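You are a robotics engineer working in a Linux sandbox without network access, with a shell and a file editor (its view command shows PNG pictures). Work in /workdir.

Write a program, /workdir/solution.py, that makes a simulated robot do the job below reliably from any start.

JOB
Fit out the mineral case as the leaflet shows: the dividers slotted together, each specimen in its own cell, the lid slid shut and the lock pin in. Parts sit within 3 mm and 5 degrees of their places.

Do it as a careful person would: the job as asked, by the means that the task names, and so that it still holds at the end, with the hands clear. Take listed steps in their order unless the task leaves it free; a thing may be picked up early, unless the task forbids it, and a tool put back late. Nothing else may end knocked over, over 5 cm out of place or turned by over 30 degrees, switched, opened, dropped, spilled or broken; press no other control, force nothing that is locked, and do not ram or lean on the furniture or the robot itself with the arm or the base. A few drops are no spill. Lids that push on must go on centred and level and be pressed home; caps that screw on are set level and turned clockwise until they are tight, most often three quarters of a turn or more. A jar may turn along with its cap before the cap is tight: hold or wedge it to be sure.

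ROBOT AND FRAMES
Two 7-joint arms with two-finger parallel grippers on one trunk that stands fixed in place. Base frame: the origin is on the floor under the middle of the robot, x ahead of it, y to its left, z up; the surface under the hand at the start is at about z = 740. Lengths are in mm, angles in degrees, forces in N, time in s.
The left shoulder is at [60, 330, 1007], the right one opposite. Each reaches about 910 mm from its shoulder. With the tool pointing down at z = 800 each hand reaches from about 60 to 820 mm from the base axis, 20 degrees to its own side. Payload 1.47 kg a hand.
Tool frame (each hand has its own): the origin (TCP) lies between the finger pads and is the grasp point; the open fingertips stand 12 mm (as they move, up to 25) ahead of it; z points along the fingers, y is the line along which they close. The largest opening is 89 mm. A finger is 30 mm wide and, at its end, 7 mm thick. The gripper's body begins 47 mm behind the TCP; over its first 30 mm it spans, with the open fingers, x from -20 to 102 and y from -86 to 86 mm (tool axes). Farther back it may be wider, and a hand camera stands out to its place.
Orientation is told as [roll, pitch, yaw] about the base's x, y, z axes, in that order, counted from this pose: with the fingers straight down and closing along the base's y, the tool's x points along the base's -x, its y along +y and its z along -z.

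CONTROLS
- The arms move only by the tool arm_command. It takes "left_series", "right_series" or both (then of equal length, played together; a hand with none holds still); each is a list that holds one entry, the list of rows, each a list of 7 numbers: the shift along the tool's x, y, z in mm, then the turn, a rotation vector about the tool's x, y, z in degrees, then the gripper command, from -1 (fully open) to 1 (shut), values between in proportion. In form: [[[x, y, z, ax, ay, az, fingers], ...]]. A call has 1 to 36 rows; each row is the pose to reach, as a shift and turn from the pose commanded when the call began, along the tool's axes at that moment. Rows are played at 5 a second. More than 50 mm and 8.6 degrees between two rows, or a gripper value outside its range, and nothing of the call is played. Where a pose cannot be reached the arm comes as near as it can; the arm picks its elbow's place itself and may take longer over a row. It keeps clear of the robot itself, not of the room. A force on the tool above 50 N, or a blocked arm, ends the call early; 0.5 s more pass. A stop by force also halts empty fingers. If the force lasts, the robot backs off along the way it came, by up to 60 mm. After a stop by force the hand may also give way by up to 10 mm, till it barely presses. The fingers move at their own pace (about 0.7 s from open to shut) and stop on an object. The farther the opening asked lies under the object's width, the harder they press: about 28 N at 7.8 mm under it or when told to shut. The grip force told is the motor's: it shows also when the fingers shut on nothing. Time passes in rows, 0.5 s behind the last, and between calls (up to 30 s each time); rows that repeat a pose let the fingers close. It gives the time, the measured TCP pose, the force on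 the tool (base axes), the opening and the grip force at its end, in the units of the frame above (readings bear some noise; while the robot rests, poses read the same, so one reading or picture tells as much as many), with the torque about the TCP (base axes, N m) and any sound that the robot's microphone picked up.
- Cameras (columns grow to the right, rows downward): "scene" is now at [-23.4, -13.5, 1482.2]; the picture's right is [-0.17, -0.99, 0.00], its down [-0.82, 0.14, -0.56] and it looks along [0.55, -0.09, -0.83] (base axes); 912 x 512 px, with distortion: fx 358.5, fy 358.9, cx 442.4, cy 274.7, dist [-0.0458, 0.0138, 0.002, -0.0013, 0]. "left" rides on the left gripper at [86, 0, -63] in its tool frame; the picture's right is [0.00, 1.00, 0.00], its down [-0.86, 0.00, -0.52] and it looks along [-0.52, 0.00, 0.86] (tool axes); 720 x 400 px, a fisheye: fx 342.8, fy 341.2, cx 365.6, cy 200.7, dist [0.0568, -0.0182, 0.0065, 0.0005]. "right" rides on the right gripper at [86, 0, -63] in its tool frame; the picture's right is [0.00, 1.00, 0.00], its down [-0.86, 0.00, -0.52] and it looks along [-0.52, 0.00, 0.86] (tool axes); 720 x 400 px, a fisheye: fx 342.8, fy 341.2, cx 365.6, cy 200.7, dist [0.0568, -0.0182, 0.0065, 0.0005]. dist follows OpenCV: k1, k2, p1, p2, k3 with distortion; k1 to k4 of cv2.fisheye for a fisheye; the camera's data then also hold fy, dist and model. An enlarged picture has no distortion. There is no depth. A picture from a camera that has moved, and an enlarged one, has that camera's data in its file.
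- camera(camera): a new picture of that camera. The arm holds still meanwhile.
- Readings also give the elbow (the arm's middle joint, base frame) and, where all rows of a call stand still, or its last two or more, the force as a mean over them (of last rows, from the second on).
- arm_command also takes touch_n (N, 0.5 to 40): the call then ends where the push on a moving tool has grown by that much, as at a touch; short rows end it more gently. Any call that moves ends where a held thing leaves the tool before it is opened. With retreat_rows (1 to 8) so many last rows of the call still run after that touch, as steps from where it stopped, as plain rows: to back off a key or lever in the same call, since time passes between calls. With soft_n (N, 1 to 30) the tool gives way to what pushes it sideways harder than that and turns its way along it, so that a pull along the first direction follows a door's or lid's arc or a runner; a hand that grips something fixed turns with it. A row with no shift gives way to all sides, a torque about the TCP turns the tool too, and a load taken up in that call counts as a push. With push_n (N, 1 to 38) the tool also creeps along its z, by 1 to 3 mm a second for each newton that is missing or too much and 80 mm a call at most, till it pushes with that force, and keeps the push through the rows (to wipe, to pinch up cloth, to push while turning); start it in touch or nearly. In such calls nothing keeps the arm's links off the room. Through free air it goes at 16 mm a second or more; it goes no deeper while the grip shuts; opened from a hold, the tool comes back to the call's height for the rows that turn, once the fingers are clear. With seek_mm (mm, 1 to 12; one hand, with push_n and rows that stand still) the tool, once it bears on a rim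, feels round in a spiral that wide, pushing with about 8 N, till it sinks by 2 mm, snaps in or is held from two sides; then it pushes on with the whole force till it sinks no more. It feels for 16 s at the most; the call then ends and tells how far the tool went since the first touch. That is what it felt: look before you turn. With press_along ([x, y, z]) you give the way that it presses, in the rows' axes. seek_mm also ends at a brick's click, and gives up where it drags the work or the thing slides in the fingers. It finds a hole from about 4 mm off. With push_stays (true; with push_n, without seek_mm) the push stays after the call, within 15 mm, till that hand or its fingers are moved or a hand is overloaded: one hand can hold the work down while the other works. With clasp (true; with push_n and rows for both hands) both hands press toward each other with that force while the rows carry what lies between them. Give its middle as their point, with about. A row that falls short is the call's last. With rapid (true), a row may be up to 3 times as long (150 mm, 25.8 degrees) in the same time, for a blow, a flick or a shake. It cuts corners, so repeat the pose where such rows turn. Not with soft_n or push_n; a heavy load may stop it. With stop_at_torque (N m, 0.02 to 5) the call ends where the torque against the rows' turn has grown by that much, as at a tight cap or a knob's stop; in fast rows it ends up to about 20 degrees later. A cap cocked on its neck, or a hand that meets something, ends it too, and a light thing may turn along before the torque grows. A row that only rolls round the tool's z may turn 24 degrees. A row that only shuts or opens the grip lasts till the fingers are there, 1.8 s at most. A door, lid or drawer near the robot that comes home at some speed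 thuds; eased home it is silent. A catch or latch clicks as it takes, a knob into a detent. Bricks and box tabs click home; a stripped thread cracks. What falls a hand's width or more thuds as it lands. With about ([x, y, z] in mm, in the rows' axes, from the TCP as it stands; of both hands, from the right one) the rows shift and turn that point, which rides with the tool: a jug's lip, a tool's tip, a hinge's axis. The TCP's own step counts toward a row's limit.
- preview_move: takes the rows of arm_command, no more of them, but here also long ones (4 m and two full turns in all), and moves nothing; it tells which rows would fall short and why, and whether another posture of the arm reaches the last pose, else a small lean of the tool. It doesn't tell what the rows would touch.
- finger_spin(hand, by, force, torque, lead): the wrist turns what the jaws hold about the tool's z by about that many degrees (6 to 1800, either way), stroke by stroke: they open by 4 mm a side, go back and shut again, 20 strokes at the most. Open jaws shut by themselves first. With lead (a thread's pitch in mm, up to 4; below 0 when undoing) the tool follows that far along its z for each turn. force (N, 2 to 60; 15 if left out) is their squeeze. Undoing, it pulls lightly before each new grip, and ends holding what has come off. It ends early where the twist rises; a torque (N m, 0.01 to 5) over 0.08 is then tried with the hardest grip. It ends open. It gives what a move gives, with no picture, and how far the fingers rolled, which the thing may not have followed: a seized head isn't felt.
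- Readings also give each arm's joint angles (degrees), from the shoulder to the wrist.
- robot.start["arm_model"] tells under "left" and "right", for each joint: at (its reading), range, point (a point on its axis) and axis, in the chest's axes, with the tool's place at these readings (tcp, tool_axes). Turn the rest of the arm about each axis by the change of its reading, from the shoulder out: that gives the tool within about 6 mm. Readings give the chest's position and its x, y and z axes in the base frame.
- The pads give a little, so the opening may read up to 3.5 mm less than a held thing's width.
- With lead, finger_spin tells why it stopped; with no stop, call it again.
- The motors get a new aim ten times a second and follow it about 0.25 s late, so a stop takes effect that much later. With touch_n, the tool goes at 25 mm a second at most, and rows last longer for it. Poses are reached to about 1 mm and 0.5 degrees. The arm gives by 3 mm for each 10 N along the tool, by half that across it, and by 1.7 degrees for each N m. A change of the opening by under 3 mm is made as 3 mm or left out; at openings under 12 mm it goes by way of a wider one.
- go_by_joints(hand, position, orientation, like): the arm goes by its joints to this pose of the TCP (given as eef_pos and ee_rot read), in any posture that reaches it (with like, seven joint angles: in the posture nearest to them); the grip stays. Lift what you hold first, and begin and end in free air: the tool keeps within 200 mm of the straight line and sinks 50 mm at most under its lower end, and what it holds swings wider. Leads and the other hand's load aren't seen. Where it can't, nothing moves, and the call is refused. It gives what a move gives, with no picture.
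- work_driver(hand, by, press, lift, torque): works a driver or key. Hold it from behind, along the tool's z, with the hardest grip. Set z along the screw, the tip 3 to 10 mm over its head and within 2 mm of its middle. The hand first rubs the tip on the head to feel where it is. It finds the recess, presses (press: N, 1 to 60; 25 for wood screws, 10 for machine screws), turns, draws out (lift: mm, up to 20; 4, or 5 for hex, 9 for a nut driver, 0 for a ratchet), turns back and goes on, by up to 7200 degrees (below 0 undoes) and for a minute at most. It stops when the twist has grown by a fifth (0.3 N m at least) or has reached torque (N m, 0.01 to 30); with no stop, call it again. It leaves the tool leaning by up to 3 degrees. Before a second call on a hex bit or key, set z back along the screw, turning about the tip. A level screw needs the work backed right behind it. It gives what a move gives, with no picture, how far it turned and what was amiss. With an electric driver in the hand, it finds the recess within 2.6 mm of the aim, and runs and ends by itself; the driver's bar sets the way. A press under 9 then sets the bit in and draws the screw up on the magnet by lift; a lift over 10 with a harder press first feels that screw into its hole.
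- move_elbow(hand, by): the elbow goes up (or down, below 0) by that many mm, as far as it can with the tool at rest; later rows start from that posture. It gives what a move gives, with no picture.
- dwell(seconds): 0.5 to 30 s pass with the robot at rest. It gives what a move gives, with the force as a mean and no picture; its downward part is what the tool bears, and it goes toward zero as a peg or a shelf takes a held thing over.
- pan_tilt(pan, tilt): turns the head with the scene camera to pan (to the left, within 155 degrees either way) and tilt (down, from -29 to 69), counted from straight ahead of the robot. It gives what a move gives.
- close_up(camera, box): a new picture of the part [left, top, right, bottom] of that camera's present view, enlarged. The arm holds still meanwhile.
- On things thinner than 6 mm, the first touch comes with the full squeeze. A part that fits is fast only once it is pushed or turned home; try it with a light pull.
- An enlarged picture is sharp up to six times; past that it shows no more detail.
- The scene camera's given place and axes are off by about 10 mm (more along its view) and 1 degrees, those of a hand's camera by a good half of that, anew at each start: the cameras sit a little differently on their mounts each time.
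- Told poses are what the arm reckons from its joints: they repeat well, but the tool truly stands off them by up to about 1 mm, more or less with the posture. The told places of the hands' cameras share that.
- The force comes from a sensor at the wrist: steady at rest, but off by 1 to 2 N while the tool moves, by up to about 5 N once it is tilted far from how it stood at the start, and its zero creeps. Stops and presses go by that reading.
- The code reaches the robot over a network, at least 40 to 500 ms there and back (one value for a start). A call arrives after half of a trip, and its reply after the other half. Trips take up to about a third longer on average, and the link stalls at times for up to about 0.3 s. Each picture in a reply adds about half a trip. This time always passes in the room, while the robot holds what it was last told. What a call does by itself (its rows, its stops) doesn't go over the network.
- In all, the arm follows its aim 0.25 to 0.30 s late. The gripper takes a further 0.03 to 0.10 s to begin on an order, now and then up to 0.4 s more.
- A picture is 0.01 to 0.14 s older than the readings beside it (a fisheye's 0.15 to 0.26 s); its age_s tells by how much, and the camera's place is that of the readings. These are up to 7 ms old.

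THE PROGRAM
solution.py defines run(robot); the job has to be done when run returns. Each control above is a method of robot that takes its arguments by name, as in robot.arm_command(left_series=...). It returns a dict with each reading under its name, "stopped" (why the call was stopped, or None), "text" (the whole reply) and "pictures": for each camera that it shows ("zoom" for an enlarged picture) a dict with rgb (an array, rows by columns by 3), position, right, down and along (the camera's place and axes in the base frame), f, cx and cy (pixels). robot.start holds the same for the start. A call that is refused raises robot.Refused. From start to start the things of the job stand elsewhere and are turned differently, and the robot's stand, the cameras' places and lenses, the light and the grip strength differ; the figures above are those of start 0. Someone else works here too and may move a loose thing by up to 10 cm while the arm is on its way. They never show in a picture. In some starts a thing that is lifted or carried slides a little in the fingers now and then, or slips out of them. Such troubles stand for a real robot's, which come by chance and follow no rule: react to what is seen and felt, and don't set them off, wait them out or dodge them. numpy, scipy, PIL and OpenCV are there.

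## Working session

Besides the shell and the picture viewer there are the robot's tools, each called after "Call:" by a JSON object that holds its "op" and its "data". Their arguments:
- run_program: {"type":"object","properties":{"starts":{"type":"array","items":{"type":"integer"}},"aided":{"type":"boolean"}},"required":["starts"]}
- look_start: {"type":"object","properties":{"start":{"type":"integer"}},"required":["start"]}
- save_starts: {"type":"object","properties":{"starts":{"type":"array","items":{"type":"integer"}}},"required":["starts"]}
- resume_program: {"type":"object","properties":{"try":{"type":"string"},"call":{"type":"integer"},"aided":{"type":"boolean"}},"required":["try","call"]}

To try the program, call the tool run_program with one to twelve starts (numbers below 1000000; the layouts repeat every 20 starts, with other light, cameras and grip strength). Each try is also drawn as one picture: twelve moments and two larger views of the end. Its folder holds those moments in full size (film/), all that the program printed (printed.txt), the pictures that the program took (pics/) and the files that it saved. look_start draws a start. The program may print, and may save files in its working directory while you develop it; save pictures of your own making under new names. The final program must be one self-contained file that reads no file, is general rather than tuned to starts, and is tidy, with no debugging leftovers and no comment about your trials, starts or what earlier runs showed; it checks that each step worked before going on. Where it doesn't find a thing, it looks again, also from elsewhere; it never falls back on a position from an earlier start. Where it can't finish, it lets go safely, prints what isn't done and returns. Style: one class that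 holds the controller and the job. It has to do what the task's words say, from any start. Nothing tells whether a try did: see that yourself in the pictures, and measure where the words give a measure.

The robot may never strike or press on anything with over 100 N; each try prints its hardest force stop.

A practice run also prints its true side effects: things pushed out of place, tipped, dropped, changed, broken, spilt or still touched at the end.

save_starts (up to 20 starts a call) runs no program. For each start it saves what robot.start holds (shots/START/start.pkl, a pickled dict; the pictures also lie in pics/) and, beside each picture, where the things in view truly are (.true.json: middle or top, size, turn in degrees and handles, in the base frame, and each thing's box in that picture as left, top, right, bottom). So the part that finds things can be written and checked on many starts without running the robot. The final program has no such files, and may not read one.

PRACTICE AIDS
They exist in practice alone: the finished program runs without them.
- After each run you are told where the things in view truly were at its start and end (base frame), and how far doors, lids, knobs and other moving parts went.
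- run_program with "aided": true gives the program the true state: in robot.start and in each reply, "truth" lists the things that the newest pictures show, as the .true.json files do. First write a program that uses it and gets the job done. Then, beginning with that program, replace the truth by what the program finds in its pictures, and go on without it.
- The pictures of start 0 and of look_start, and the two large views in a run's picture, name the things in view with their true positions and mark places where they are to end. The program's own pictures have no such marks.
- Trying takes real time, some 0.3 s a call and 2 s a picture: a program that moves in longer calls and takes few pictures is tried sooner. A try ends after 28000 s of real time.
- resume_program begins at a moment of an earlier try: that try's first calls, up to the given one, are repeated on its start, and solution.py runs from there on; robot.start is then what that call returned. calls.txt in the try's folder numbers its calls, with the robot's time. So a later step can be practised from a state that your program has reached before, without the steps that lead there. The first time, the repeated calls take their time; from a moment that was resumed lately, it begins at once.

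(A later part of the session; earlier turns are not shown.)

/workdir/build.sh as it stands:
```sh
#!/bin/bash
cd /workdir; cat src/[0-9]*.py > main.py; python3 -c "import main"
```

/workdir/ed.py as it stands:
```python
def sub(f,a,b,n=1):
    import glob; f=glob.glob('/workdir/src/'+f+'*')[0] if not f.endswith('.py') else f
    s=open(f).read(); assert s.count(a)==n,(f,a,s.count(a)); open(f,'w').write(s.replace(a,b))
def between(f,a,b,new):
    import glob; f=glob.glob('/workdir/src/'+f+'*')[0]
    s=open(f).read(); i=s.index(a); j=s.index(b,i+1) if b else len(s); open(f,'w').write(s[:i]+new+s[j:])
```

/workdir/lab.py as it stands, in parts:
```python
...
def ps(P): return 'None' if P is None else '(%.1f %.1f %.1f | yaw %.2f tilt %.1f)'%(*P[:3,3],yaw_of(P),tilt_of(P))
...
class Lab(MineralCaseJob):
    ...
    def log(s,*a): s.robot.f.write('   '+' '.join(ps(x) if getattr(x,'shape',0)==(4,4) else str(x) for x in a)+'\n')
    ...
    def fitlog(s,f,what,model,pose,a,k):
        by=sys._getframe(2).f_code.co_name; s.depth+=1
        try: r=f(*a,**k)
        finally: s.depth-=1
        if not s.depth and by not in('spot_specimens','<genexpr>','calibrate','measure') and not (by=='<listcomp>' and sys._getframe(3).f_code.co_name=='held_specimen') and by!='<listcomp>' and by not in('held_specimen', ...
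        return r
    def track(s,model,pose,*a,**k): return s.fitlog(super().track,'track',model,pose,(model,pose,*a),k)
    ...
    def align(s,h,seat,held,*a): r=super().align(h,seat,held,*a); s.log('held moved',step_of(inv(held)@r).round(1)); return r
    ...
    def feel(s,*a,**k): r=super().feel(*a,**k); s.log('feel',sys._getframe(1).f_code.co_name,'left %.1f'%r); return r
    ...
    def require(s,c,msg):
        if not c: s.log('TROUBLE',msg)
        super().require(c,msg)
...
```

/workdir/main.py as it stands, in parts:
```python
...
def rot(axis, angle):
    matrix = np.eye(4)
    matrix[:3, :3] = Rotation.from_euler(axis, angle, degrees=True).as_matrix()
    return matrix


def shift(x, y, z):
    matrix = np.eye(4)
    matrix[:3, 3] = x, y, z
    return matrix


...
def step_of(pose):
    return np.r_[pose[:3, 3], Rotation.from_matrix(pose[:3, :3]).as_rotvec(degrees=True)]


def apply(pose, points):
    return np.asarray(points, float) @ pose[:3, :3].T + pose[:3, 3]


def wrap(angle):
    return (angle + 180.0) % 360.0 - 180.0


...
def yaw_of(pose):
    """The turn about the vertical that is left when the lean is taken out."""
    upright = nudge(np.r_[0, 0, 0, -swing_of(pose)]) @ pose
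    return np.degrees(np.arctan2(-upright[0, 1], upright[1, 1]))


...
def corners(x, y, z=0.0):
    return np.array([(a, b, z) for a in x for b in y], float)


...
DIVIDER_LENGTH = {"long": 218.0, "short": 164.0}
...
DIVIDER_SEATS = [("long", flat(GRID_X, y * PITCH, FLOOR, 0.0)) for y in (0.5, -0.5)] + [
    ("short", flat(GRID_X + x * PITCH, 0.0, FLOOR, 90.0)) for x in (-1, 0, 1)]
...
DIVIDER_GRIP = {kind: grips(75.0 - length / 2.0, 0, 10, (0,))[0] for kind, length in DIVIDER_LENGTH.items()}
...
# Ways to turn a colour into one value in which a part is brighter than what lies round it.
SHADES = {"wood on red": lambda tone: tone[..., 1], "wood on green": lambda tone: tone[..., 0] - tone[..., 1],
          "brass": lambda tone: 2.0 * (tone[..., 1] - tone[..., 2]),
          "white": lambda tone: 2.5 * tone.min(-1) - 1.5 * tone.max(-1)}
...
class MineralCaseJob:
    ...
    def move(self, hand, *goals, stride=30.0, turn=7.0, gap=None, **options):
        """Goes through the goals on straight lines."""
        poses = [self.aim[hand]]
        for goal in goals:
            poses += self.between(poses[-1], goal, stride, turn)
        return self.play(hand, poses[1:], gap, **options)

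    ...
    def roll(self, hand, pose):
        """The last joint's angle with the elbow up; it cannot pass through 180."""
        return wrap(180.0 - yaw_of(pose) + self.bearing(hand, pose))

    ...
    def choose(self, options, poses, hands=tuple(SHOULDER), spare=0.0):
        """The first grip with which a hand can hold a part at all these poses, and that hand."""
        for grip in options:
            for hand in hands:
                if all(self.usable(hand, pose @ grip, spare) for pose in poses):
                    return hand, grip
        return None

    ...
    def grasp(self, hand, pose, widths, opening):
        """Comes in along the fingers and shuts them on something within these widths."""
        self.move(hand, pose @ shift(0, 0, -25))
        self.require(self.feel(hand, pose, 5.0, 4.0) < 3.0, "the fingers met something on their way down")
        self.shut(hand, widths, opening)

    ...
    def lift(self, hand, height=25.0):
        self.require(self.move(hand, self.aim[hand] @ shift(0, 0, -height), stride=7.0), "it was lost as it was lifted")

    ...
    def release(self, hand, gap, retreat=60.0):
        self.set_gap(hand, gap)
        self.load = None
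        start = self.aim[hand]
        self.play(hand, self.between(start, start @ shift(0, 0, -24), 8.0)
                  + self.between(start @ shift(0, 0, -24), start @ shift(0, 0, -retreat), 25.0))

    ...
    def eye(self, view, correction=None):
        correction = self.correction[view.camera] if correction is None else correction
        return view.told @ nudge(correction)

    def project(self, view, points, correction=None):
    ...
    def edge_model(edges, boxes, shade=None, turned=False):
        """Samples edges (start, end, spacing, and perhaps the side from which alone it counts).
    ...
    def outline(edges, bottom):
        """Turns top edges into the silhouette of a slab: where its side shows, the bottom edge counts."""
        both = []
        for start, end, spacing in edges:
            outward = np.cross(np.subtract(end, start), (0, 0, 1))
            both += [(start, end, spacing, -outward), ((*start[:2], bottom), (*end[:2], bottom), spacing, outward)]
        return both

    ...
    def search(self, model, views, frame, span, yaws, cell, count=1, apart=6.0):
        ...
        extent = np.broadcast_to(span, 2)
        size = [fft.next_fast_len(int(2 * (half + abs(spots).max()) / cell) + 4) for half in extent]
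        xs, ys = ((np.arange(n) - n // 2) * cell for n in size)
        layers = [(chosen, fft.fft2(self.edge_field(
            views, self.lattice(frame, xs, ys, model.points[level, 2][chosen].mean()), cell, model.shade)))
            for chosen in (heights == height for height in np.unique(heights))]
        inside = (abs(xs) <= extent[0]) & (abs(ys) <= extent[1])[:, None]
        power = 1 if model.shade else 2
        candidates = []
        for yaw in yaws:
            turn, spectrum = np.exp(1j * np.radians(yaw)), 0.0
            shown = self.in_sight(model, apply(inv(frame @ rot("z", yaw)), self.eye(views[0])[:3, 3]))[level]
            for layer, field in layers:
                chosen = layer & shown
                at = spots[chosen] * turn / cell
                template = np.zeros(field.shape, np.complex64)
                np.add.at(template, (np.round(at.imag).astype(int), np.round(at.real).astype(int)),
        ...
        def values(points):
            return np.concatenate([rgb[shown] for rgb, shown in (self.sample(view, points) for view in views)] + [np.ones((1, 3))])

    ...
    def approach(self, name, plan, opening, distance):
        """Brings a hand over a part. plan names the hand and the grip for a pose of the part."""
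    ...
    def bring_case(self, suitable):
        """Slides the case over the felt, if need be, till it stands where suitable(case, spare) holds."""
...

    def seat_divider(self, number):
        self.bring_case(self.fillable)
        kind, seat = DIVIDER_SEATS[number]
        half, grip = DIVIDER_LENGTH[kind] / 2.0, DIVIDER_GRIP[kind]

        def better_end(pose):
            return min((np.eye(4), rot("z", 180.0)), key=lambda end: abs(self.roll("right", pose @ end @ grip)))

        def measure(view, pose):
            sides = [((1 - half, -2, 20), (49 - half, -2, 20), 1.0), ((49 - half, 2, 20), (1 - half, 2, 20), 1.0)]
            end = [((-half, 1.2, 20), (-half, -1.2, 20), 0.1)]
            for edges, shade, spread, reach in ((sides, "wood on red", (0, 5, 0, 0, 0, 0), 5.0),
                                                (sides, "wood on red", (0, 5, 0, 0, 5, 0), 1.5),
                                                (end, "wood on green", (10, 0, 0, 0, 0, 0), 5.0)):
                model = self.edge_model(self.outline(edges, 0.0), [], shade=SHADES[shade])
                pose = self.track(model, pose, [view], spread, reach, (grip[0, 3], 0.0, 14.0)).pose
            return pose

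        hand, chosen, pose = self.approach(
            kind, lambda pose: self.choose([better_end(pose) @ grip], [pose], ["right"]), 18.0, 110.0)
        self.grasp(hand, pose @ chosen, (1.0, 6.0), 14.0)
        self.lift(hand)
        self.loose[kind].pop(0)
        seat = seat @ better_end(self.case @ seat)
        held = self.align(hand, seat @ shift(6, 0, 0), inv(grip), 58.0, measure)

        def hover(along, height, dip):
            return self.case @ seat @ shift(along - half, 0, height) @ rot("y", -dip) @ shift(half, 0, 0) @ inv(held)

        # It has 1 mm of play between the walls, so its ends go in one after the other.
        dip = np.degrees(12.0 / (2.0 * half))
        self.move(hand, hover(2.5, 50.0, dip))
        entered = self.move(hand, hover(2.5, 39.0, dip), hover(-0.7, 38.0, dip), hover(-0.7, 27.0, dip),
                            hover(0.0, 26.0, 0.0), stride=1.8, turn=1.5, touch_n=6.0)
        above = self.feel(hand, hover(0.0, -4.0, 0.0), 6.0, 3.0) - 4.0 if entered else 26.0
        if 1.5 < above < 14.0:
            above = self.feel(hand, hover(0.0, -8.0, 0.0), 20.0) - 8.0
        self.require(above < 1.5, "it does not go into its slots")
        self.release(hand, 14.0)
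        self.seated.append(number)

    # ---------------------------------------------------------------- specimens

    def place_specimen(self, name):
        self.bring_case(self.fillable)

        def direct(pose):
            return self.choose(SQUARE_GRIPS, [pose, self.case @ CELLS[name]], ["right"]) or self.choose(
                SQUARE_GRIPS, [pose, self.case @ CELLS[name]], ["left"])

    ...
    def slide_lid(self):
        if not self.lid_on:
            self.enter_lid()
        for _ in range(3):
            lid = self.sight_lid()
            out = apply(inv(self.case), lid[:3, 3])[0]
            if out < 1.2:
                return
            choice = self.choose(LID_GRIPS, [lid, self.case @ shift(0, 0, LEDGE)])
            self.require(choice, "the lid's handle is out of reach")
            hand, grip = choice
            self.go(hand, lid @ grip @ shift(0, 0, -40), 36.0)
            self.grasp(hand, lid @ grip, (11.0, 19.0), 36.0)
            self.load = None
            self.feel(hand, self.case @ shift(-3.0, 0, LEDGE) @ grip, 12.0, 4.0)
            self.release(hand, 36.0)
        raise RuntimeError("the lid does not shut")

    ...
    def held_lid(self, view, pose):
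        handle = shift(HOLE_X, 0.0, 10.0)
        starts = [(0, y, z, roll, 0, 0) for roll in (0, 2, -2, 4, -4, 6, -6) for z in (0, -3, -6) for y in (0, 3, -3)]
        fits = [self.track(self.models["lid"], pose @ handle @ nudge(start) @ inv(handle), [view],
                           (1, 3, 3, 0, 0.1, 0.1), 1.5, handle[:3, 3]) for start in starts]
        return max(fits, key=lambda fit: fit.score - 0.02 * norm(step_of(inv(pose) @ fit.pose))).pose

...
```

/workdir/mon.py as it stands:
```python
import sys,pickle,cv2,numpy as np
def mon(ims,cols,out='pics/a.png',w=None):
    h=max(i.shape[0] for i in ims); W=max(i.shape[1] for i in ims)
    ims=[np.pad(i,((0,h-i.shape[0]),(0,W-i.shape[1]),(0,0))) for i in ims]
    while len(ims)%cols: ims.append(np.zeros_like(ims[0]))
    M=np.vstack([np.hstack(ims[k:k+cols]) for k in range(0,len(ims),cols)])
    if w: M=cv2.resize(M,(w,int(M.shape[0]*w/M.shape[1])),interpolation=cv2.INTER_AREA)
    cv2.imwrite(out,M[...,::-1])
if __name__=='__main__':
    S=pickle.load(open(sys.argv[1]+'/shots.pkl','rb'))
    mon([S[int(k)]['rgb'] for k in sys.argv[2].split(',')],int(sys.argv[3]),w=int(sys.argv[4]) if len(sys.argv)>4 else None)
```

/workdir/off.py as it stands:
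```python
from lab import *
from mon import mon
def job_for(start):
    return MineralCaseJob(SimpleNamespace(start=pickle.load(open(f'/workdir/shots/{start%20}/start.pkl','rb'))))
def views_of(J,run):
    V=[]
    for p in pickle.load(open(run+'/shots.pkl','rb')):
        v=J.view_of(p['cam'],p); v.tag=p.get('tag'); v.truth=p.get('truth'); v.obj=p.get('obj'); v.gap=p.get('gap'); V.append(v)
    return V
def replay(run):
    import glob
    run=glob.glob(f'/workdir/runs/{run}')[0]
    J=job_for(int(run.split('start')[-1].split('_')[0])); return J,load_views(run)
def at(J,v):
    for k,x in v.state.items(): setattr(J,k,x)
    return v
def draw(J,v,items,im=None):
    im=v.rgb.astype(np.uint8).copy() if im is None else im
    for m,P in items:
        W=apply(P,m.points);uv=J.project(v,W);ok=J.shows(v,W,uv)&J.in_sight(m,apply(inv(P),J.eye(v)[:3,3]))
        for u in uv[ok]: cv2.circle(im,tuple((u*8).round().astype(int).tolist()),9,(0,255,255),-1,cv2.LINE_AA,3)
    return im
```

View /workdir/pics/a.png

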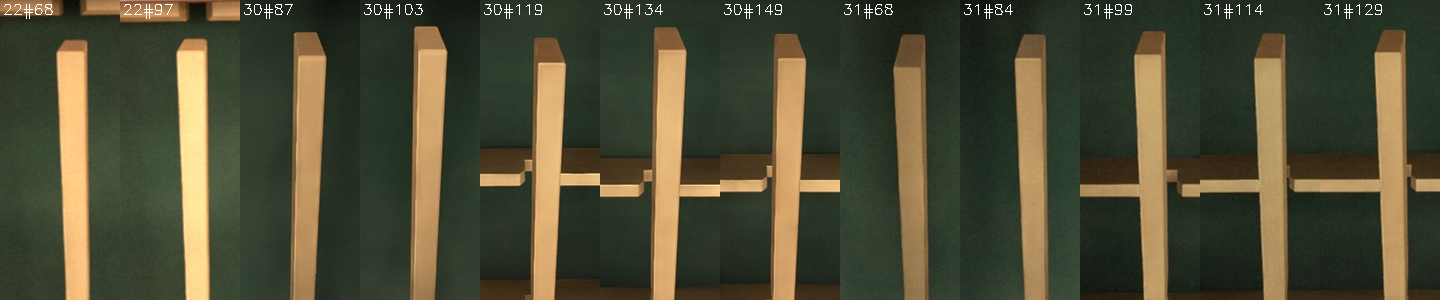

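```bash
cd /workdir; python3 - <<'E'
from ed import *
between('80','    def seat_divider(self, number):','    # ---------------------------------------------------------------- specimens','''    def seat_divider(self, number):
        self.bring_case(self.fillable)
        kind, seat = DIVIDER_SEATS[number]
        half, grip = DIVIDER_LENGTH[kind] / 2.0, DIVIDER_GRIP[kind]

        def better_end(pose):
            return min((np.eye(4), rot("z", 180.0)), key=lambda end: abs(self.roll("right", pose @ end @ grip)))

        hand, chosen, pose = self.approach(
            kind, lambda pose: self.choose([better_end(pose) @ grip], [pose], ["right"]), 18.0, 110.0)
        self.grasp(hand, pose @ chosen, (1.0, 6.0), 14.0)
        self.lift(hand)
        self.loose[kind].pop(0)
        end = better_end(self.case @ seat)
        held = self.align(hand, seat @ end @ shift(6, 0, 0), inv(grip), 58.0,
                          lambda view, pose: self.held_divider(view, pose, half))

        def hover(along, height, dip):
            return (self.case @ seat @ shift(along - half, 0, height) @ rot("y", -dip) @ shift(half, 0, 0)
                    @ end @ inv(held))

        # It has 1 mm of play between the walls, so its ends go in one after the other.
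        dip = 4.0 if kind == "short" else 1.0
        self.move(hand, hover(2.5, 51.0, dip))
        entered = self.move(hand, hover(2.5, 39.0, dip), hover(-0.5, 38.0, dip), hover(-0.5, 27.0, dip),
                            hover(0.0, 26.0, 0.0), stride=1.8, turn=1.5, touch_n=6.0)
        above = self.feel(hand, hover(0.0, -4.0, 0.0), 6.0, 3.0) - 4.0 if entered else 26.0
        if 2.5 < above < 14.0:
            self.feel(hand, hover(0.0, -8.0, 0.0), 20.0)
            self.move(hand, shift(0, 0, 4) @ self.aim[hand])
            above = self.feel(hand, hover(0.0, -4.0, 0.0), 6.0) - 4.0
        self.require(above < 3.5, "it does not go into its slots")
        self.release(hand, 14.0)
        self.seated.append(number)

    def held_divider(self, view, pose, half):
        """The end under the camera tells where the divider is; the height of its face tells how it dips."""
        sides = self.outline([((1 - half, -2, 20), (12 - half, -2, 20), 0.5),
                              ((12 - half, 2, 20), (1 - half, 2, 20), 0.5)], 0.0)
        top = [((-half, 1.0, 20), (-half, -1.0, 20), 0.1)]
        bottom = [((-half, 1.0, 0), (-half, -1.0, 0), 0.1)]
        for edges, shade, spread, reach in ((sides, "wood on green", (0, 5, 0, 0, 0, 0), 4.0),
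                                            (bottom, "wood on green", (10, 0, 0, 0, 0, 0), 5.0),
                                            (top + bottom, "light", (2, 0, 0, 0, 4, 0), 1.3)):
            model = self.edge_model(edges, [], shade=SHADES[shade])
            pose = self.track(model, pose, [view], spread, reach, (75.0 - half, 0.0, 12.0)).pose
        return pose

''')
sub('00','''SHADES = {"wood on red"''','''SHADES = {"light": lambda tone: tone[..., 0],
          "wood on red"''')
sub('lab.py',"'held_specimen','held_lid'","'held_specimen','held_lid','held_divider'")
E
./build.sh; python3 - <<'E'
from off import *
import glob
for run in sorted(glob.glob('runs/02[01]_*')):
    J,V=replay(run[5:]); out=[]
    for n,v in V.items():
        if v.by=='align' and v.step[0]=='seat_divider':
            at(J,v); kind=DIVIDER_SEATS[v.step[1][0]][0]; g=DIVIDER_GRIP[kind]; P=v.tool@inv(g); h=DIVIDER_LENGTH[kind]/2
            Q=J.held_divider(v,P,h); T=shift(75-h,0,12); s=step_of(inv(P@T)@Q@T); out.append('%4.1f %3.1f %4.1f'%(s[0],s[1],s[4]))
    print(run[-2:],' | '.join(out[:7]))
E
```

```text
t0 -0.1 0.7 -2.3 |  0.0 0.7 -2.3 |  0.3 0.7 -0.1 |  0.1 0.7  0.0 | -0.9 0.7 -1.7
t1  1.0 1.3 -0.1 |  0.3 1.2 -0.3
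10 
13  0.0 1.1  0.1 | -0.1 1.0  0.3 |  0.7 1.1 -0.0 |  0.7 0.9  0.4 |  0.7 1.1  0.1 |  0.8 1.1  0.1
t3  0.3 1.0  0.1 | -0.3 1.0 -0.2 | -0.0 1.0 -0.1 | -0.5 1.0  0.2 |  2.3 1.4 -0.0 |  3.5 1.5  0.0 | -0.1 1.0 -0.0
t5  0.9 1.1  0.1 |  0.6 1.1  0.2 |  0.1 1.2  0.1 |  0.6 0.9 -0.1 |  0.3 1.2  0.1 |  0.4 1.2  0.0
22  0.5 1.8  0.3 |  0.3 1.8  0.5
24  0.1 0.8 -0.1 |  0.3 0.8  0.1 | -0.5 1.0  0.4 |  0.2 1.0  0.1 |  0.8 0.9  0.1
26  0.9 1.3  0.2 |  0.5 1.3 -0.1 |  0.5 1.3 -0.2 | -0.7 1.3  0.4 |  0.9 1.3  0.0 |  0.4 1.3  0.2
27 -0.6 0.5 -0.1 | -0.0 0.5 -0.4
29 -0.2 1.3 -0.3 |  0.2 1.3 -0.2 | -0.3 1.5  0.1 |  0.1 1.4  0.2 |  0.5 1.5 -0.1
30  0.5 1.3 -0.1 | -0.4 1.3  0.2 |  1.5 1.3 -0.1 | -0.3 1.3 -0.0 |  0.8 1.4 -0.0
31  0.6 1.4  0.0 |  0.6 1.4  0.1 |  0.0 1.4  0.3 |  0.4 1.3  0.6 | -0.2 1.4  0.0
32  0.2 1.4 -0.2 | -0.1 1.4 -0.2 |  0.5 1.4 -0.2 | -0.4 1.4  0.3 | -0.1 1.4 -0.4
33  0.2 1.2  0.1 |  1.4 1.1  0.2 | -1.2 1.2 -3.3 |  0.9 1.2 -0.1 | -0.0 1.1 -0.1 | -0.1 1.1 -0.2
34  0.2 0.7  0.1 |  0.5 0.7 -0.0 | -0.5 0.9  0.4 | -0.4 0.8  0.1 |  0.2 0.8 -0.1
35  0.3 1.7  0.4 |  0.0 1.6  0.1 |  0.1 1.7  0.2 |  0.5 1.7  0.1 |  0.1 1.7  0.3
36 -0.2 1.3  0.2 | -0.4 1.3  0.4 |  0.2 1.3  0.2 |  0.3 1.3  0.1 |  0.3 1.3 -0.0
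```

```bash
cd /workdir; python3 - <<'E'
from off import *
ims=[]
for run,ks in (('020_start0',range(5)),('021_start33',(1,2,3)),('021_start31',(0,1))):
    J,V=replay(run)
    L=[(n,v) for n,v in V.items() if v.by=='align' and v.step[0]=='seat_divider']
    for n,v in [L[k] for k in ks]:
        at(J,v); kind=DIVIDER_SEATS[v.step[1][0]][0]; g=DIVIDER_GRIP[kind]; P=v.tool@inv(g); h=DIVIDER_LENGTH[kind]/2
        Q=J.held_divider(v,P,h); px=J.project(v,apply(v.tool,[(70,0,15)]))[0].astype(int); o=np.array([px[0]-35,max(0,px[1]-70)])
        im=cv2.resize(np.clip(v.rgb[o[1]:o[1]+120,o[0]:o[0]+70]*1.2,0,255).astype(np.uint8),None,fx=2,fy=2)
        for u in J.project(v,apply(Q,corners((-h,),(-2,2),0).tolist()+corners((-h,),(-2,2),20).tolist())): cv2.circle(im,tuple(((u-o+.25)*2).round().astype(int).tolist()),2,(0,255,255),-1)
        cv2.putText(im,f'{run[-2:]}#{n}',(2,14),0,.5,(255,255,255)); ims.append(im)
mon(ims,10)
E
```

```text
(no output)
```

View /workdir/pics/a.png

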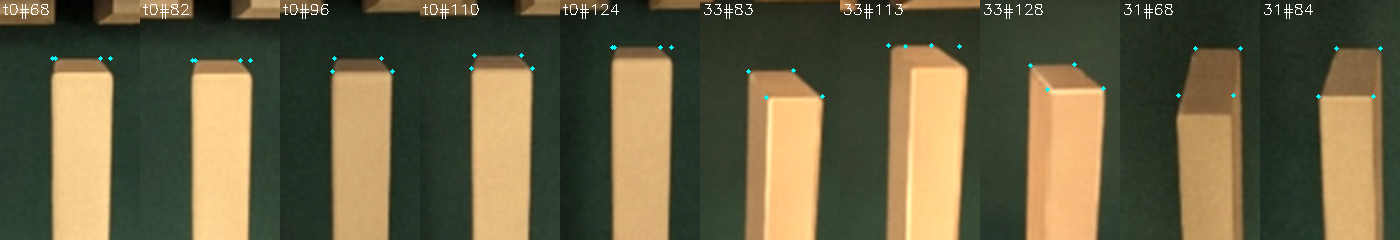

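```bash
cd /workdir; python3 - <<'E'
from ed import *
between('80','    def held_divider(','    # ---------------------------------------------------------------- specimens','''    def held_divider(self, view, pose, half):
        """The end that lies under the camera tells where the divider is."""
        sides = self.outline([((1 - half, -2, 20), (12 - half, -2, 20), 0.5),
                              ((12 - half, 2, 20), (1 - half, 2, 20), 0.5)], 0.0)
        end = [((-half, 1.0, 0), (-half, -1.0, 0), 0.1)]
        for edges, spread in ((sides, (0, 5, 0, 0, 0, 0)), (end, (10, 0, 0, 0, 0, 0))):
            pose = self.track(self.edge_model(edges, [], SHADES["wood on green"]), pose, [view], spread, 5.0).pose
        return pose

''')
sub('00','''SHADES = {"light": lambda tone: tone[..., 0],
          "wood on red"''','''SHADES = {"wood on red"''')
E
./build.sh; grep -h "sight_lid" runs/021_start*/log.txt | cut -c1-130 | awk '{print $3,$4,$5,$8,$11,$12,$13,$14,$15,$NF}' | paste - - | head -0; for r in 24 26 29 31 32 33 35; do echo $r; grep -h "sight_lid\|held lid\|press_pin" runs/021_start$r/log.txt | sed 's/tilt 0.0//; s/  */ /g' | cut -c1-120 | head -9; done;  W=170 ./lg 021_start31 "===== lock_lid" 40 | grep -v "close_up\|camera\|go_by" | tail -18 | head -12
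```

```text
24
 held lid [ 0.8 -0.5 -0.5 -0. -0. 0.1]
 find sight_lid (405.5 -202.5 739.6 | yaw -102.82 ) moved [ 1.2 0.8 -0.4 0. 0. 0.1] score 0.71/250
 find sight_lid (406.5 -201.4 780.6 | yaw -102.80 ) moved [-111.4 0.7 0. 0. 0. 0. ] score 0.67/351
 find sight_lid (405.4 -202.9 739.7 | yaw -102.88 ) moved [ 0.3 -0. -0.3 0. 0. -0.1] score 0.69/250
 find sight_lid (406.4 -201.7 780.7 | yaw -102.86 ) moved [-111.4 0.7 0. 0. 0. 0. ] score 0.75/351
 feel press_pin left 6.9
26
 held lid [ 1. -0.6 1.1 0. 0.1 -0.1]
 find sight_lid (504.8 -238.2 740.0 | yaw -90.63 ) moved [16.6 0.4 0. 0. 0. 0. ] score 0.66/250
 find sight_lid (504.5 -250.2 781.0 | yaw -90.42 ) moved [-97.9 -0.2 0. 0. 0. 0.2] score 0.47/351
 find sight_lid (504.8 -224.3 740.2 | yaw -90.65 ) moved [2.2 1.5 0.2 0. 0. 0.1] score 0.64/250
 find sight_lid (504.7 -222.0 781.2 | yaw -90.46 ) moved [-112.3 -0.1 0. 0. 0. 0.2] score 0.55/351
 find sight_lid (504.7 -238.3 740.0 | yaw -90.63 ) moved [14. 0.1 0. 0. 0. 0. ] score 0.64/250
 find sight_lid (504.3 -250.2 781.0 | yaw -90.50 ) moved [-98.1 -0.2 0. 0. 0. 0.1] score 0.45/351
 find sight_lid (504.8 -224.1 740.0 | yaw -90.65 ) moved [2. 1.5 0. 0. 0. 0.1] score 0.61/250
 find sight_lid (504.8 -222.0 781.0 | yaw -90.56 ) moved [-112.1 -0.1 0. 0. 0. 0.1] score 0.54/351
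29
 held lid [ 1.2 -1.7 0.6 0. 0. 0. ]
 find sight_lid (467.0 -226.2 738.5 | yaw -89.66 ) moved [ 8. -5.7 -1.5 0. 0. 0.4] score 0.24/250
 find sight_lid (474.2 -116.0 738.6 | yaw -122.45 ) moved [ 5.2 9.3 -1.4 0. 0. 0. ] score 0.45/250
 find sight_lid (519.4 -45.7 739.3 | yaw -122.70 ) moved [-0.6 0.6 -0.7 0. 0. -0.2] score 0.57/250
 find sight_lid (518.1 -51.4 780.3 | yaw -122.43 ) moved [-104.4 2. 0. 0. 0. 0.3] score 0.42/351
 find sight_lid (528.3 -50.2 738.3 | yaw -122.55 ) moved [-1.1 10. -1.7 0. 0. 0.1] score 0.62/250
 find sight_lid (524.1 -54.3 779.3 | yaw -122.74 ) moved [-104.2 -1.3 0. 0. 0. -0.2] score 0.62/351
 find sight_lid (519.5 -44.7 738.8 | yaw -122.76 ) moved [ 0.2 -10.3 -1.2 0. 0. -0.2] score 0.59/250
 find sight_lid (517.9 -51.0 779.8 | yaw -122.93 ) moved [-103.9 2. 0. 0. 0. -0.2] score 0.41/351
31
 held lid [-1.1 0.1 -0.4 -0. -0. -0.1]
 find sight_lid (455.2 30.7 740.2 | yaw -110.09 ) moved [ 1.8 0.7 0.2 0. 0. -0.1] score 0.68/250
 find sight_lid (455.2 31.7 781.2 | yaw -109.95 ) moved [-111. -0.3 0. 0. 0. 0.1] score 0.72/351
 find sight_lid (452.0 21.5 740.1 | yaw -109.97 ) moved [9.7 0.2 0.1 0. 0. 0.1] score 0.66/250
 find sight_lid (453.3 26.4 781.1 | yaw -109.82 ) moved [-115. -0.4 0. 0. 0. 0.1] score 0.53/351
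 find sight_lid (455.1 30.3 740.0 | yaw -109.95 ) moved [-9.3 -0.1 -0. 0. 0. 0. ] score 0.67/250
 find sight_lid (455.0 31.2 781.0 | yaw -109.83 ) moved [-110.8 -0.4 0. 0. 0. 0.1] score 0.69/351
 find sight_lid (452.1 21.5 740.1 | yaw -109.96 ) moved [ 9.3 0.1 0.1 0. 0. -0. ] score 0.69/250
 find sight_lid (453.6 26.6 781.1 | yaw -109.92 ) moved [-115.4 -0.3 0. 0. 0. 0. ] score 0.54/351
32
 held lid [-0.9 0.6 -1.3 0. -0. -0.2]
 find sight_lid (517.8 -181.9 740.0 | yaw 112.15 ) moved [ 1.3 0.5 0. 0. 0. -0.1] score 0.73/250
 find sight_lid (519.0 -183.4 781.0 | yaw 112.12 ) moved [-111.8 -0.6 0. 0. 0. -0. ] score 0.79/351
 find sight_lid (517.6 -182.3 740.2 | yaw 112.15 ) moved [-0.3 0.4 0.2 0. 0. -0. ] score 0.76/250
 find sight_lid (518.7 -183.7 781.2 | yaw 112.10 ) moved [-111.7 -0.5 0. 0. 0. -0.1] score 0.74/351
 feel press_pin left 7.1
33
 held lid [-1.2 -0.3 -0.6 -0. -0.1 0.1]
 find sight_lid (569.9 -135.4 740.2 | yaw 117.92 ) moved [14.4 0.3 0.2 0. 0. -0. ] score 0.82/250
 find sight_lid (569.3 -135.1 781.2 | yaw 117.98 ) moved [-109.4 0.4 0. 0. 0. 0.1] score 0.54/351
 find sight_lid (569.9 -135.4 740.1 | yaw 117.92 ) moved [15.1 0.5 0.1 0. 0. 0.1] score 0.80/250
 find sight_lid (569.2 -135.2 781.1 | yaw 117.96 ) moved [-109.5 0.5 0. 0. 0. 0. ] score 0.52/351
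 feel press_pin left 0.0
 find sight_lid (576.2 -147.9 740.0 | yaw 117.92 ) moved [1.1 0.7 0. 0. 0. 0.1] score 0.80/250
 find sight_lid (576.3 -149.1 781.0 | yaw 117.95 ) moved [-111.1 0.5 0. 0. 0. 0. ] score 0.79/351
 feel press_pin left 7.2
35
 held lid [ 1.3 0.7 0.3 0. 0. -0.2]
 find sight_lid (459.6 -66.8 739.9 | yaw -88.86 ) moved [ 1.6 0.3 -0.1 0. 0. -0. ] score 0.79/250
 find sight_lid (460.2 -65.2 780.9 | yaw -88.77 ) moved [-111.6 0.7 0. 0. 0. 0.1] score 0.66/351
 find sight_lid (459.4 -66.9 739.6 | yaw -88.84 ) moved [ 0.1 -0.3 -0.4 0. 0. 0. ] score 0.79/250
 find sight_lid (460.0 -65.2 780.6 | yaw -88.83 ) moved [-111.6 0.6 0. 0. 0. 0. ] score 0.66/351
 feel press_pin left 7.4
   ===== lock_lid () after call 488 real 1248
#489 t828.5  right=14 -> [400.0, -329.5, 999.8] [0.0, 0.2, -179.9] F[-0.5, 0.3, 0.0]  gap 88.8  
   find survey (455.1 31.1 740.0 | yaw -109.89 tilt 0.0) moved [-0.4 -0.2  0.   0.   0.   0.2] score 0.85/792
   SURVEY (455.2 30.7 740.0 | yaw -110.09 tilt 0.0) {'pin': [[252.0, -510.0]]}
#500 t840.5  left=14 -> [426.2, -49.1, 941.8] [0.0, -0.2, 70.0] F[-0.2, -0.7, 0.0]  gap 88.8  
   find sight_lid (452.0 21.5 740.1 | yaw -109.97 tilt 0.0) moved [9.7 0.2 0.1 0.  0.  0.1] score 0.66/250
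   find sight_lid (453.3 26.4 781.1 | yaw -109.82 tilt 0.0) moved [-115.    -0.4    0.     0.     0.     0.1] score 0.53/351
#503 t846.8  left=14 -> [401.7, 329.8, 999.8] [0.0, 0.0, 179.7] F[-1.4, -0.9, -0.6]  gap 88.8  
#507 t857.3  right=20 -> [258.4, -506.6, 842.9] [-0.1, 0.1, 30.3] F[-0.3, 0.1, 0.4]  gap 31.5  
   find inspect (252.6 -508.8 744.5 | yaw -150.46 tilt 0.0) moved [-0.9 -0.3 -2.5  0.   0.  -0.5] score 0.91/124
#510 t859.9  right=2 -> [259.0, -503.8, 789.4] [0.3, 0.2, 29.4] F[-0.3, 0.1, 0.0]  gap 31.5  
#511 t862.1  right=7 touch_n=5.0 -> [258.9, -503.7, 769.3] [0.2, 0.1, 29.4] F[-1.0, 0.4, 1.5]  gap 31.5 STOP r7 dF as much as was asked; the commanded pose now lies on th
```

```bash
cd /workdir; W=150 ./lg 021_start29 "===== slide_lid" 75 | grep -v "close_up\|camera\|go_by\|feel slide\|feel enter" | head -40 | tail -28;  python3 - <<'E'
from off import *
J,V=replay('021_start29'); L=[v for n,v in V.items() if v.by in('sight_lid','enter_lid')][:2]
J,V=replay('021_start31'); L+=[v for n,v in V.items() if v.by=='inspect' and v.step[0]=='lock_lid'][:1]
J,V=replay('021_start34'); L+=[v for n,v in V.items() if v.by=='candidates'][:1]
mon([cv2.resize(v.rgb.astype(np.uint8),None,fx=400/v.rgb.shape[0],fy=400/v.rgb.shape[0]) for v in L],2)
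E
```

```text
#438 t712.0  right=4 -> [473.7, -578.2, 821.9] [1.6, 0.3, 179.7] F[-0.2, 0.3, -1.0]  gap 16.0  
#439 t714.0  right=7 touch_n=6.0 -> [473.0, -562.2, 823.2] [1.7, 0.3, -179.7] F[0.3, -5.2, -0.9] T[-0.17, 0.0, 0.44] gap 16.0  
#440 t715.3  right=3 touch_n=6.0 -> [473.6, -562.1, 815.5] [1.5, 0.2, -179.6] F[0.0, -5.3, 0.3] T[0.03, 0.07, 0.51] gap 16.4  
#441 t716.9  right=5 touch_n=6.0 -> [473.4, -547.0, 814.0] [1.1, 0.1, -179.1] F[-0.8, -3.0, -0.6] T[-0.14, 0.01, 0.52] gap 16.0  
#442 t718.5  right=5 touch_n=6.0 -> [472.7, -529.4, 813.4] [0.8, 0.3, -179.6] F[-0.7, -2.5, -0.9] T[-0.13, 0.01, 0.46] gap 16.0  
#443 t720.8  right=8 touch_n=6.0 -> [473.9, -499.3, 813.4] [0.3, 0.3, -179.1] F[-1.0, -2.4, -1.2] T[-0.17, -0.02, 0.53] gap 16.4  
#444 t723.1  right=8 touch_n=6.0 -> [473.7, -469.7, 811.9] [0.1, 0.3, -179.2] F[-1.7, -3.5, -1.2] T[-0.2, 0.02, 0.61] gap 16.4  
#445 t729.8  right=30 touch_n=6.0 -> [473.1, -350.6, 811.6] [0.0, 0.2, -179.5] F[-1.4, -4.4, -0.2] T[-0.12, 0.0, 0.47] gap 16.0  
#446 t732.0  right=8 touch_n=8.0 -> [473.2, -331.5, 811.5] [0.0, 0.2, -179.3] F[-1.9, -5.7, 0.1] T[-0.09, 0.03, 0.57] gap 16.4  
#447 t734.2  right=3 -> [473.3, -331.4, 811.3] [0.0, 0.2, -178.9] F[0.0, 0.3, -0.1]  gap 36.4  
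#448 t735.9  right=5 -> [473.5, -329.6, 871.9] [0.0, 0.2, 179.8] F[-0.1, 0.4, -0.5]  gap 36.4  
#449 t738.9  right=12 -> [472.0, -303.4, 942.1] [-0.3, -0.1, 90.0] F[0.1, 0.5, 0.1]  gap 88.7  
   find sight_lid (467.0 -226.2 738.5 | yaw -89.66 tilt 0.0) moved [ 8.  -5.7 -1.5  0.   0.   0.4] score 0.24/250
   TROUBLE the case is not where it was
#452 t741.6  right=3 -> [471.8, -303.6, 941.9] [-0.3, 0.0, 90.0] F[-0.1, 0.4, 0.0]  gap 88.7  
#453 t743.2  right=5 -> [471.3, -303.3, 1001.6] [-0.3, -0.1, 89.9] F[0.0, 0.4, -0.4]  gap 88.7  
#454 t746.2  right=12 -> [399.0, -329.5, 1000.3] [0.1, 0.0, -180.0] F[0.2, 0.4, -0.2]  gap 88.7  
   find survey (469.1 -106.6 740.0 | yaw -122.47 tilt 0.0) moved [-111.6   -3.6    0.     0.     0.   -32.4] score 0.56/641
   SURVEY (469.1 -106.6 740.0 | yaw -122.47 tilt 0.0) {'pin': [[548.0, -658.0]]}
#465 t757.6  right=16 -> [423.0, -177.0, 942.5] [0.0, 0.0, 57.9] F[0.1, 0.5, -0.2]  gap 88.7  
   find sight_lid (474.2 -116.0 738.6 | yaw -122.45 tilt 0.0) moved [ 5.2  9.3 -1.4  0.   0.   0. ] score 0.45/250
   TROUBLE the case is not where it was
#468 t760.2  right=3 -> [423.0, -177.0, 942.5] [0.0, 0.0, 57.9] F[0.0, 0.5, -0.2]  gap 88.7  
#469 t761.9  right=5 -> [423.0, -177.1, 1002.7] [0.0, -0.1, 57.8] F[0.1, 0.7, -0.5]  gap 88.7  
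#470 t765.7  right=16 -> [399.7, -329.0, 999.9] [-0.1, 0.0, -179.8] F[-0.1, 0.6, -0.2]  gap 88.7  
   find survey (518.5 -45.8 740.0 | yaw -122.50 tilt 0.0) moved [-77.8   9.1   0.    0.    0.   -0. ] score 0.93/640
   SURVEY (518.5 -45.8 740.0 | yaw -122.50 tilt 0.0) {'pin': [[548.0, -658.0]]}
#481 t776.5  right=16 -> [472.4, -117.0, 942.1] [-0.3, 0.2, 57.6] F[-0.2, 0.2, 0.1]  gap 88.7  
```

View /workdir/pics/a.png

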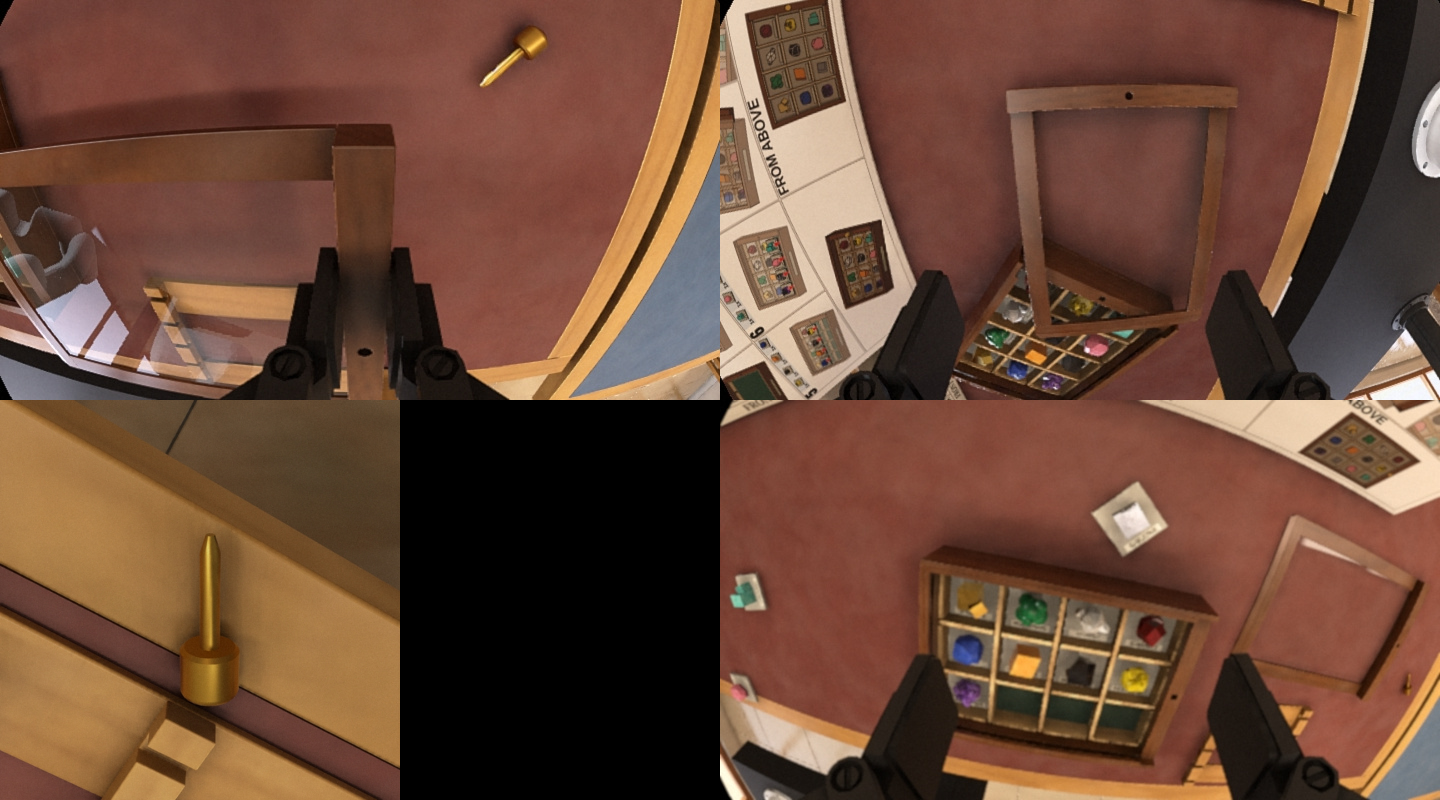

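```bash
cd /workdir; python3 - <<'E'
from off import *
import glob,re
for run in ['021_start%d'%k for k in (24,26,29,31,32,33,35)]:
    J,V=replay(run); v=[v for v in V.values() if v.by=='enter_lid'][0]; at(J,v); C=J.case
    g=min(LID_GRIPS,key=lambda g: norm(step_of(inv(C@g)@v.tool)[3:])); L=J.held_lid(v,v.tool@inv(g)); held=inv(v.tool)@L
    t=[a for a in v.truth if 'case' in a['name']]
    print(run,'case',ps(C),t and (t[0]['centre'],t[0]['yaw']),'nose',apply(inv(C)@L,(-117,0,0)).round(1),'lid yaw %.2f'%wrap(yaw_of(L)-yaw_of(C)))
    for l in open('runs/'+run+'/log.txt'):
        m=re.match(r'#(\d+) .*-> (\[.*?\]) (\[.*?\]) F(\[.*?\]) (T\[.*?\])?',l)
        if m and v.n<int(m[1])<=v.n+4:
            T=shift(*eval(m[2]))@rot('xyz',eval(m[3]))@rot('y',180); print('    ',apply(inv(C)@T@held,(-117,0,0)).round(1),(inv(C)[:3,:3]@eval(m[4])).round(1),end='')
    print()
E
```

```text
021_start24 case (405.0 -201.2 740.0 | yaw -102.96 tilt 0.0) ([405.0, -202.0, 765.0], -103.0) nose [130.4  -0.5  65.5] lid yaw 0.19
     [130.6   0.6  45.6] [ 0.2  0.4 -1.9]     [111.3   0.3  45.1] [ 0.2 -0.2 -2. ]     [111.2   0.7  39.8] [ 0.4 -0.  -0.7]     [97.3  0.3 37.5] [ 0.5  0.2 -1.8]
021_start26 case (504.6 -221.6 740.0 | yaw -90.66 tilt 0.0) ([504.0, -222.0, 765.0], -91.0) nose [131.2  -0.2  67. ] lid yaw -0.06
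     [130.2   0.3  45.1] [ 0.1 -1.1 -0.4]     [111.7   0.5  45.4] [ 0.3 -0.9 -0.4]     [110.9   0.6  39.6] [ 0.6 -0.8  0.7]     [97.1  0.3 39.2] [ 0.2 -0.8  0. ]
021_start29 case (472.7 -218.2 740.0 | yaw -90.03 tilt 0.0) ([472.0, -218.0, 765.0], -90.0) nose [131.1  -2.3  67.4] lid yaw 0.14
     [130.6   0.7  45.2] [-0.3 -0.2 -1. ]     [114.7  -2.4  46.1] [ 5.2  0.3 -0.9]     [114.5  -2.3  39.2] [5.3 0.  0.3]     [99.2 -4.6 39.3] [ 3.  -0.8 -0.6]
021_start31 case (455.1 32.6 740.0 | yaw -109.94 tilt 0.0) ([455.0, 31.0, 765.0], -110.0) nose [130.2   0.1  66.9] lid yaw -0.35
     [129.6   0.4  46.6] [ 0.  -0.3 -0.9]     [110.3   1.1  46.4] [-0.1 -0.3 -1. ]     [109.2   1.3  40. ] [-0.2  0.2  0.3]     [96.   0.7 37.9] [ 0.4 -0.2  0.1]
021_start32 case (518.7 -183.0 740.0 | yaw 112.21 tilt 0.0) ([518.0, -183.0, 765.0], 113.0) nose [130.2   1.3  64.3] lid yaw -0.25
     [128.9   2.   46.3] [ 0.5  0.5 -0.5]     [109.9   1.   45.6] [ 0.5  0.5 -0.6]     [110.    0.6  39.7] [1.  1.4 0.6]     [95.6  0.6 38.6] [ 0.4  0.5 -0.5]
021_start33 case (577.0 -148.0 740.0 | yaw 117.93 tilt 0.0) ([577.0, -149.0, 765.0], 118.0) nose [129.5  -3.6  64.5] lid yaw -0.02
     [129.6   0.7  45.2] [-0.3 -0.2 -1.6]     [110.4   1.3  45.7] [-0.6 -0.1 -1.7]     [110.6   0.6  39.6] [ 0.1  0.3 -0.4]     [96.2  0.6 38.1] [-0.3 -0.3 -1. ]
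021_start35 case (459.3 -65.2 740.0 | yaw -88.82 tilt 0.0) ([459.0, -65.0, 765.0], -89.0) nose [130.8   1.4  67.5] lid yaw -0.18
     [131.3  -0.   45.1] [-0.2 -0.4 -2.8]     [112.6   0.7  45.8] [-0.2 -0.6 -2.6]     [112.5   0.6  39.8] [ 0.3 -0.5 -1.7]     [98.9  0.4 38.2] [-0.3 -0.6 -2. ]
```

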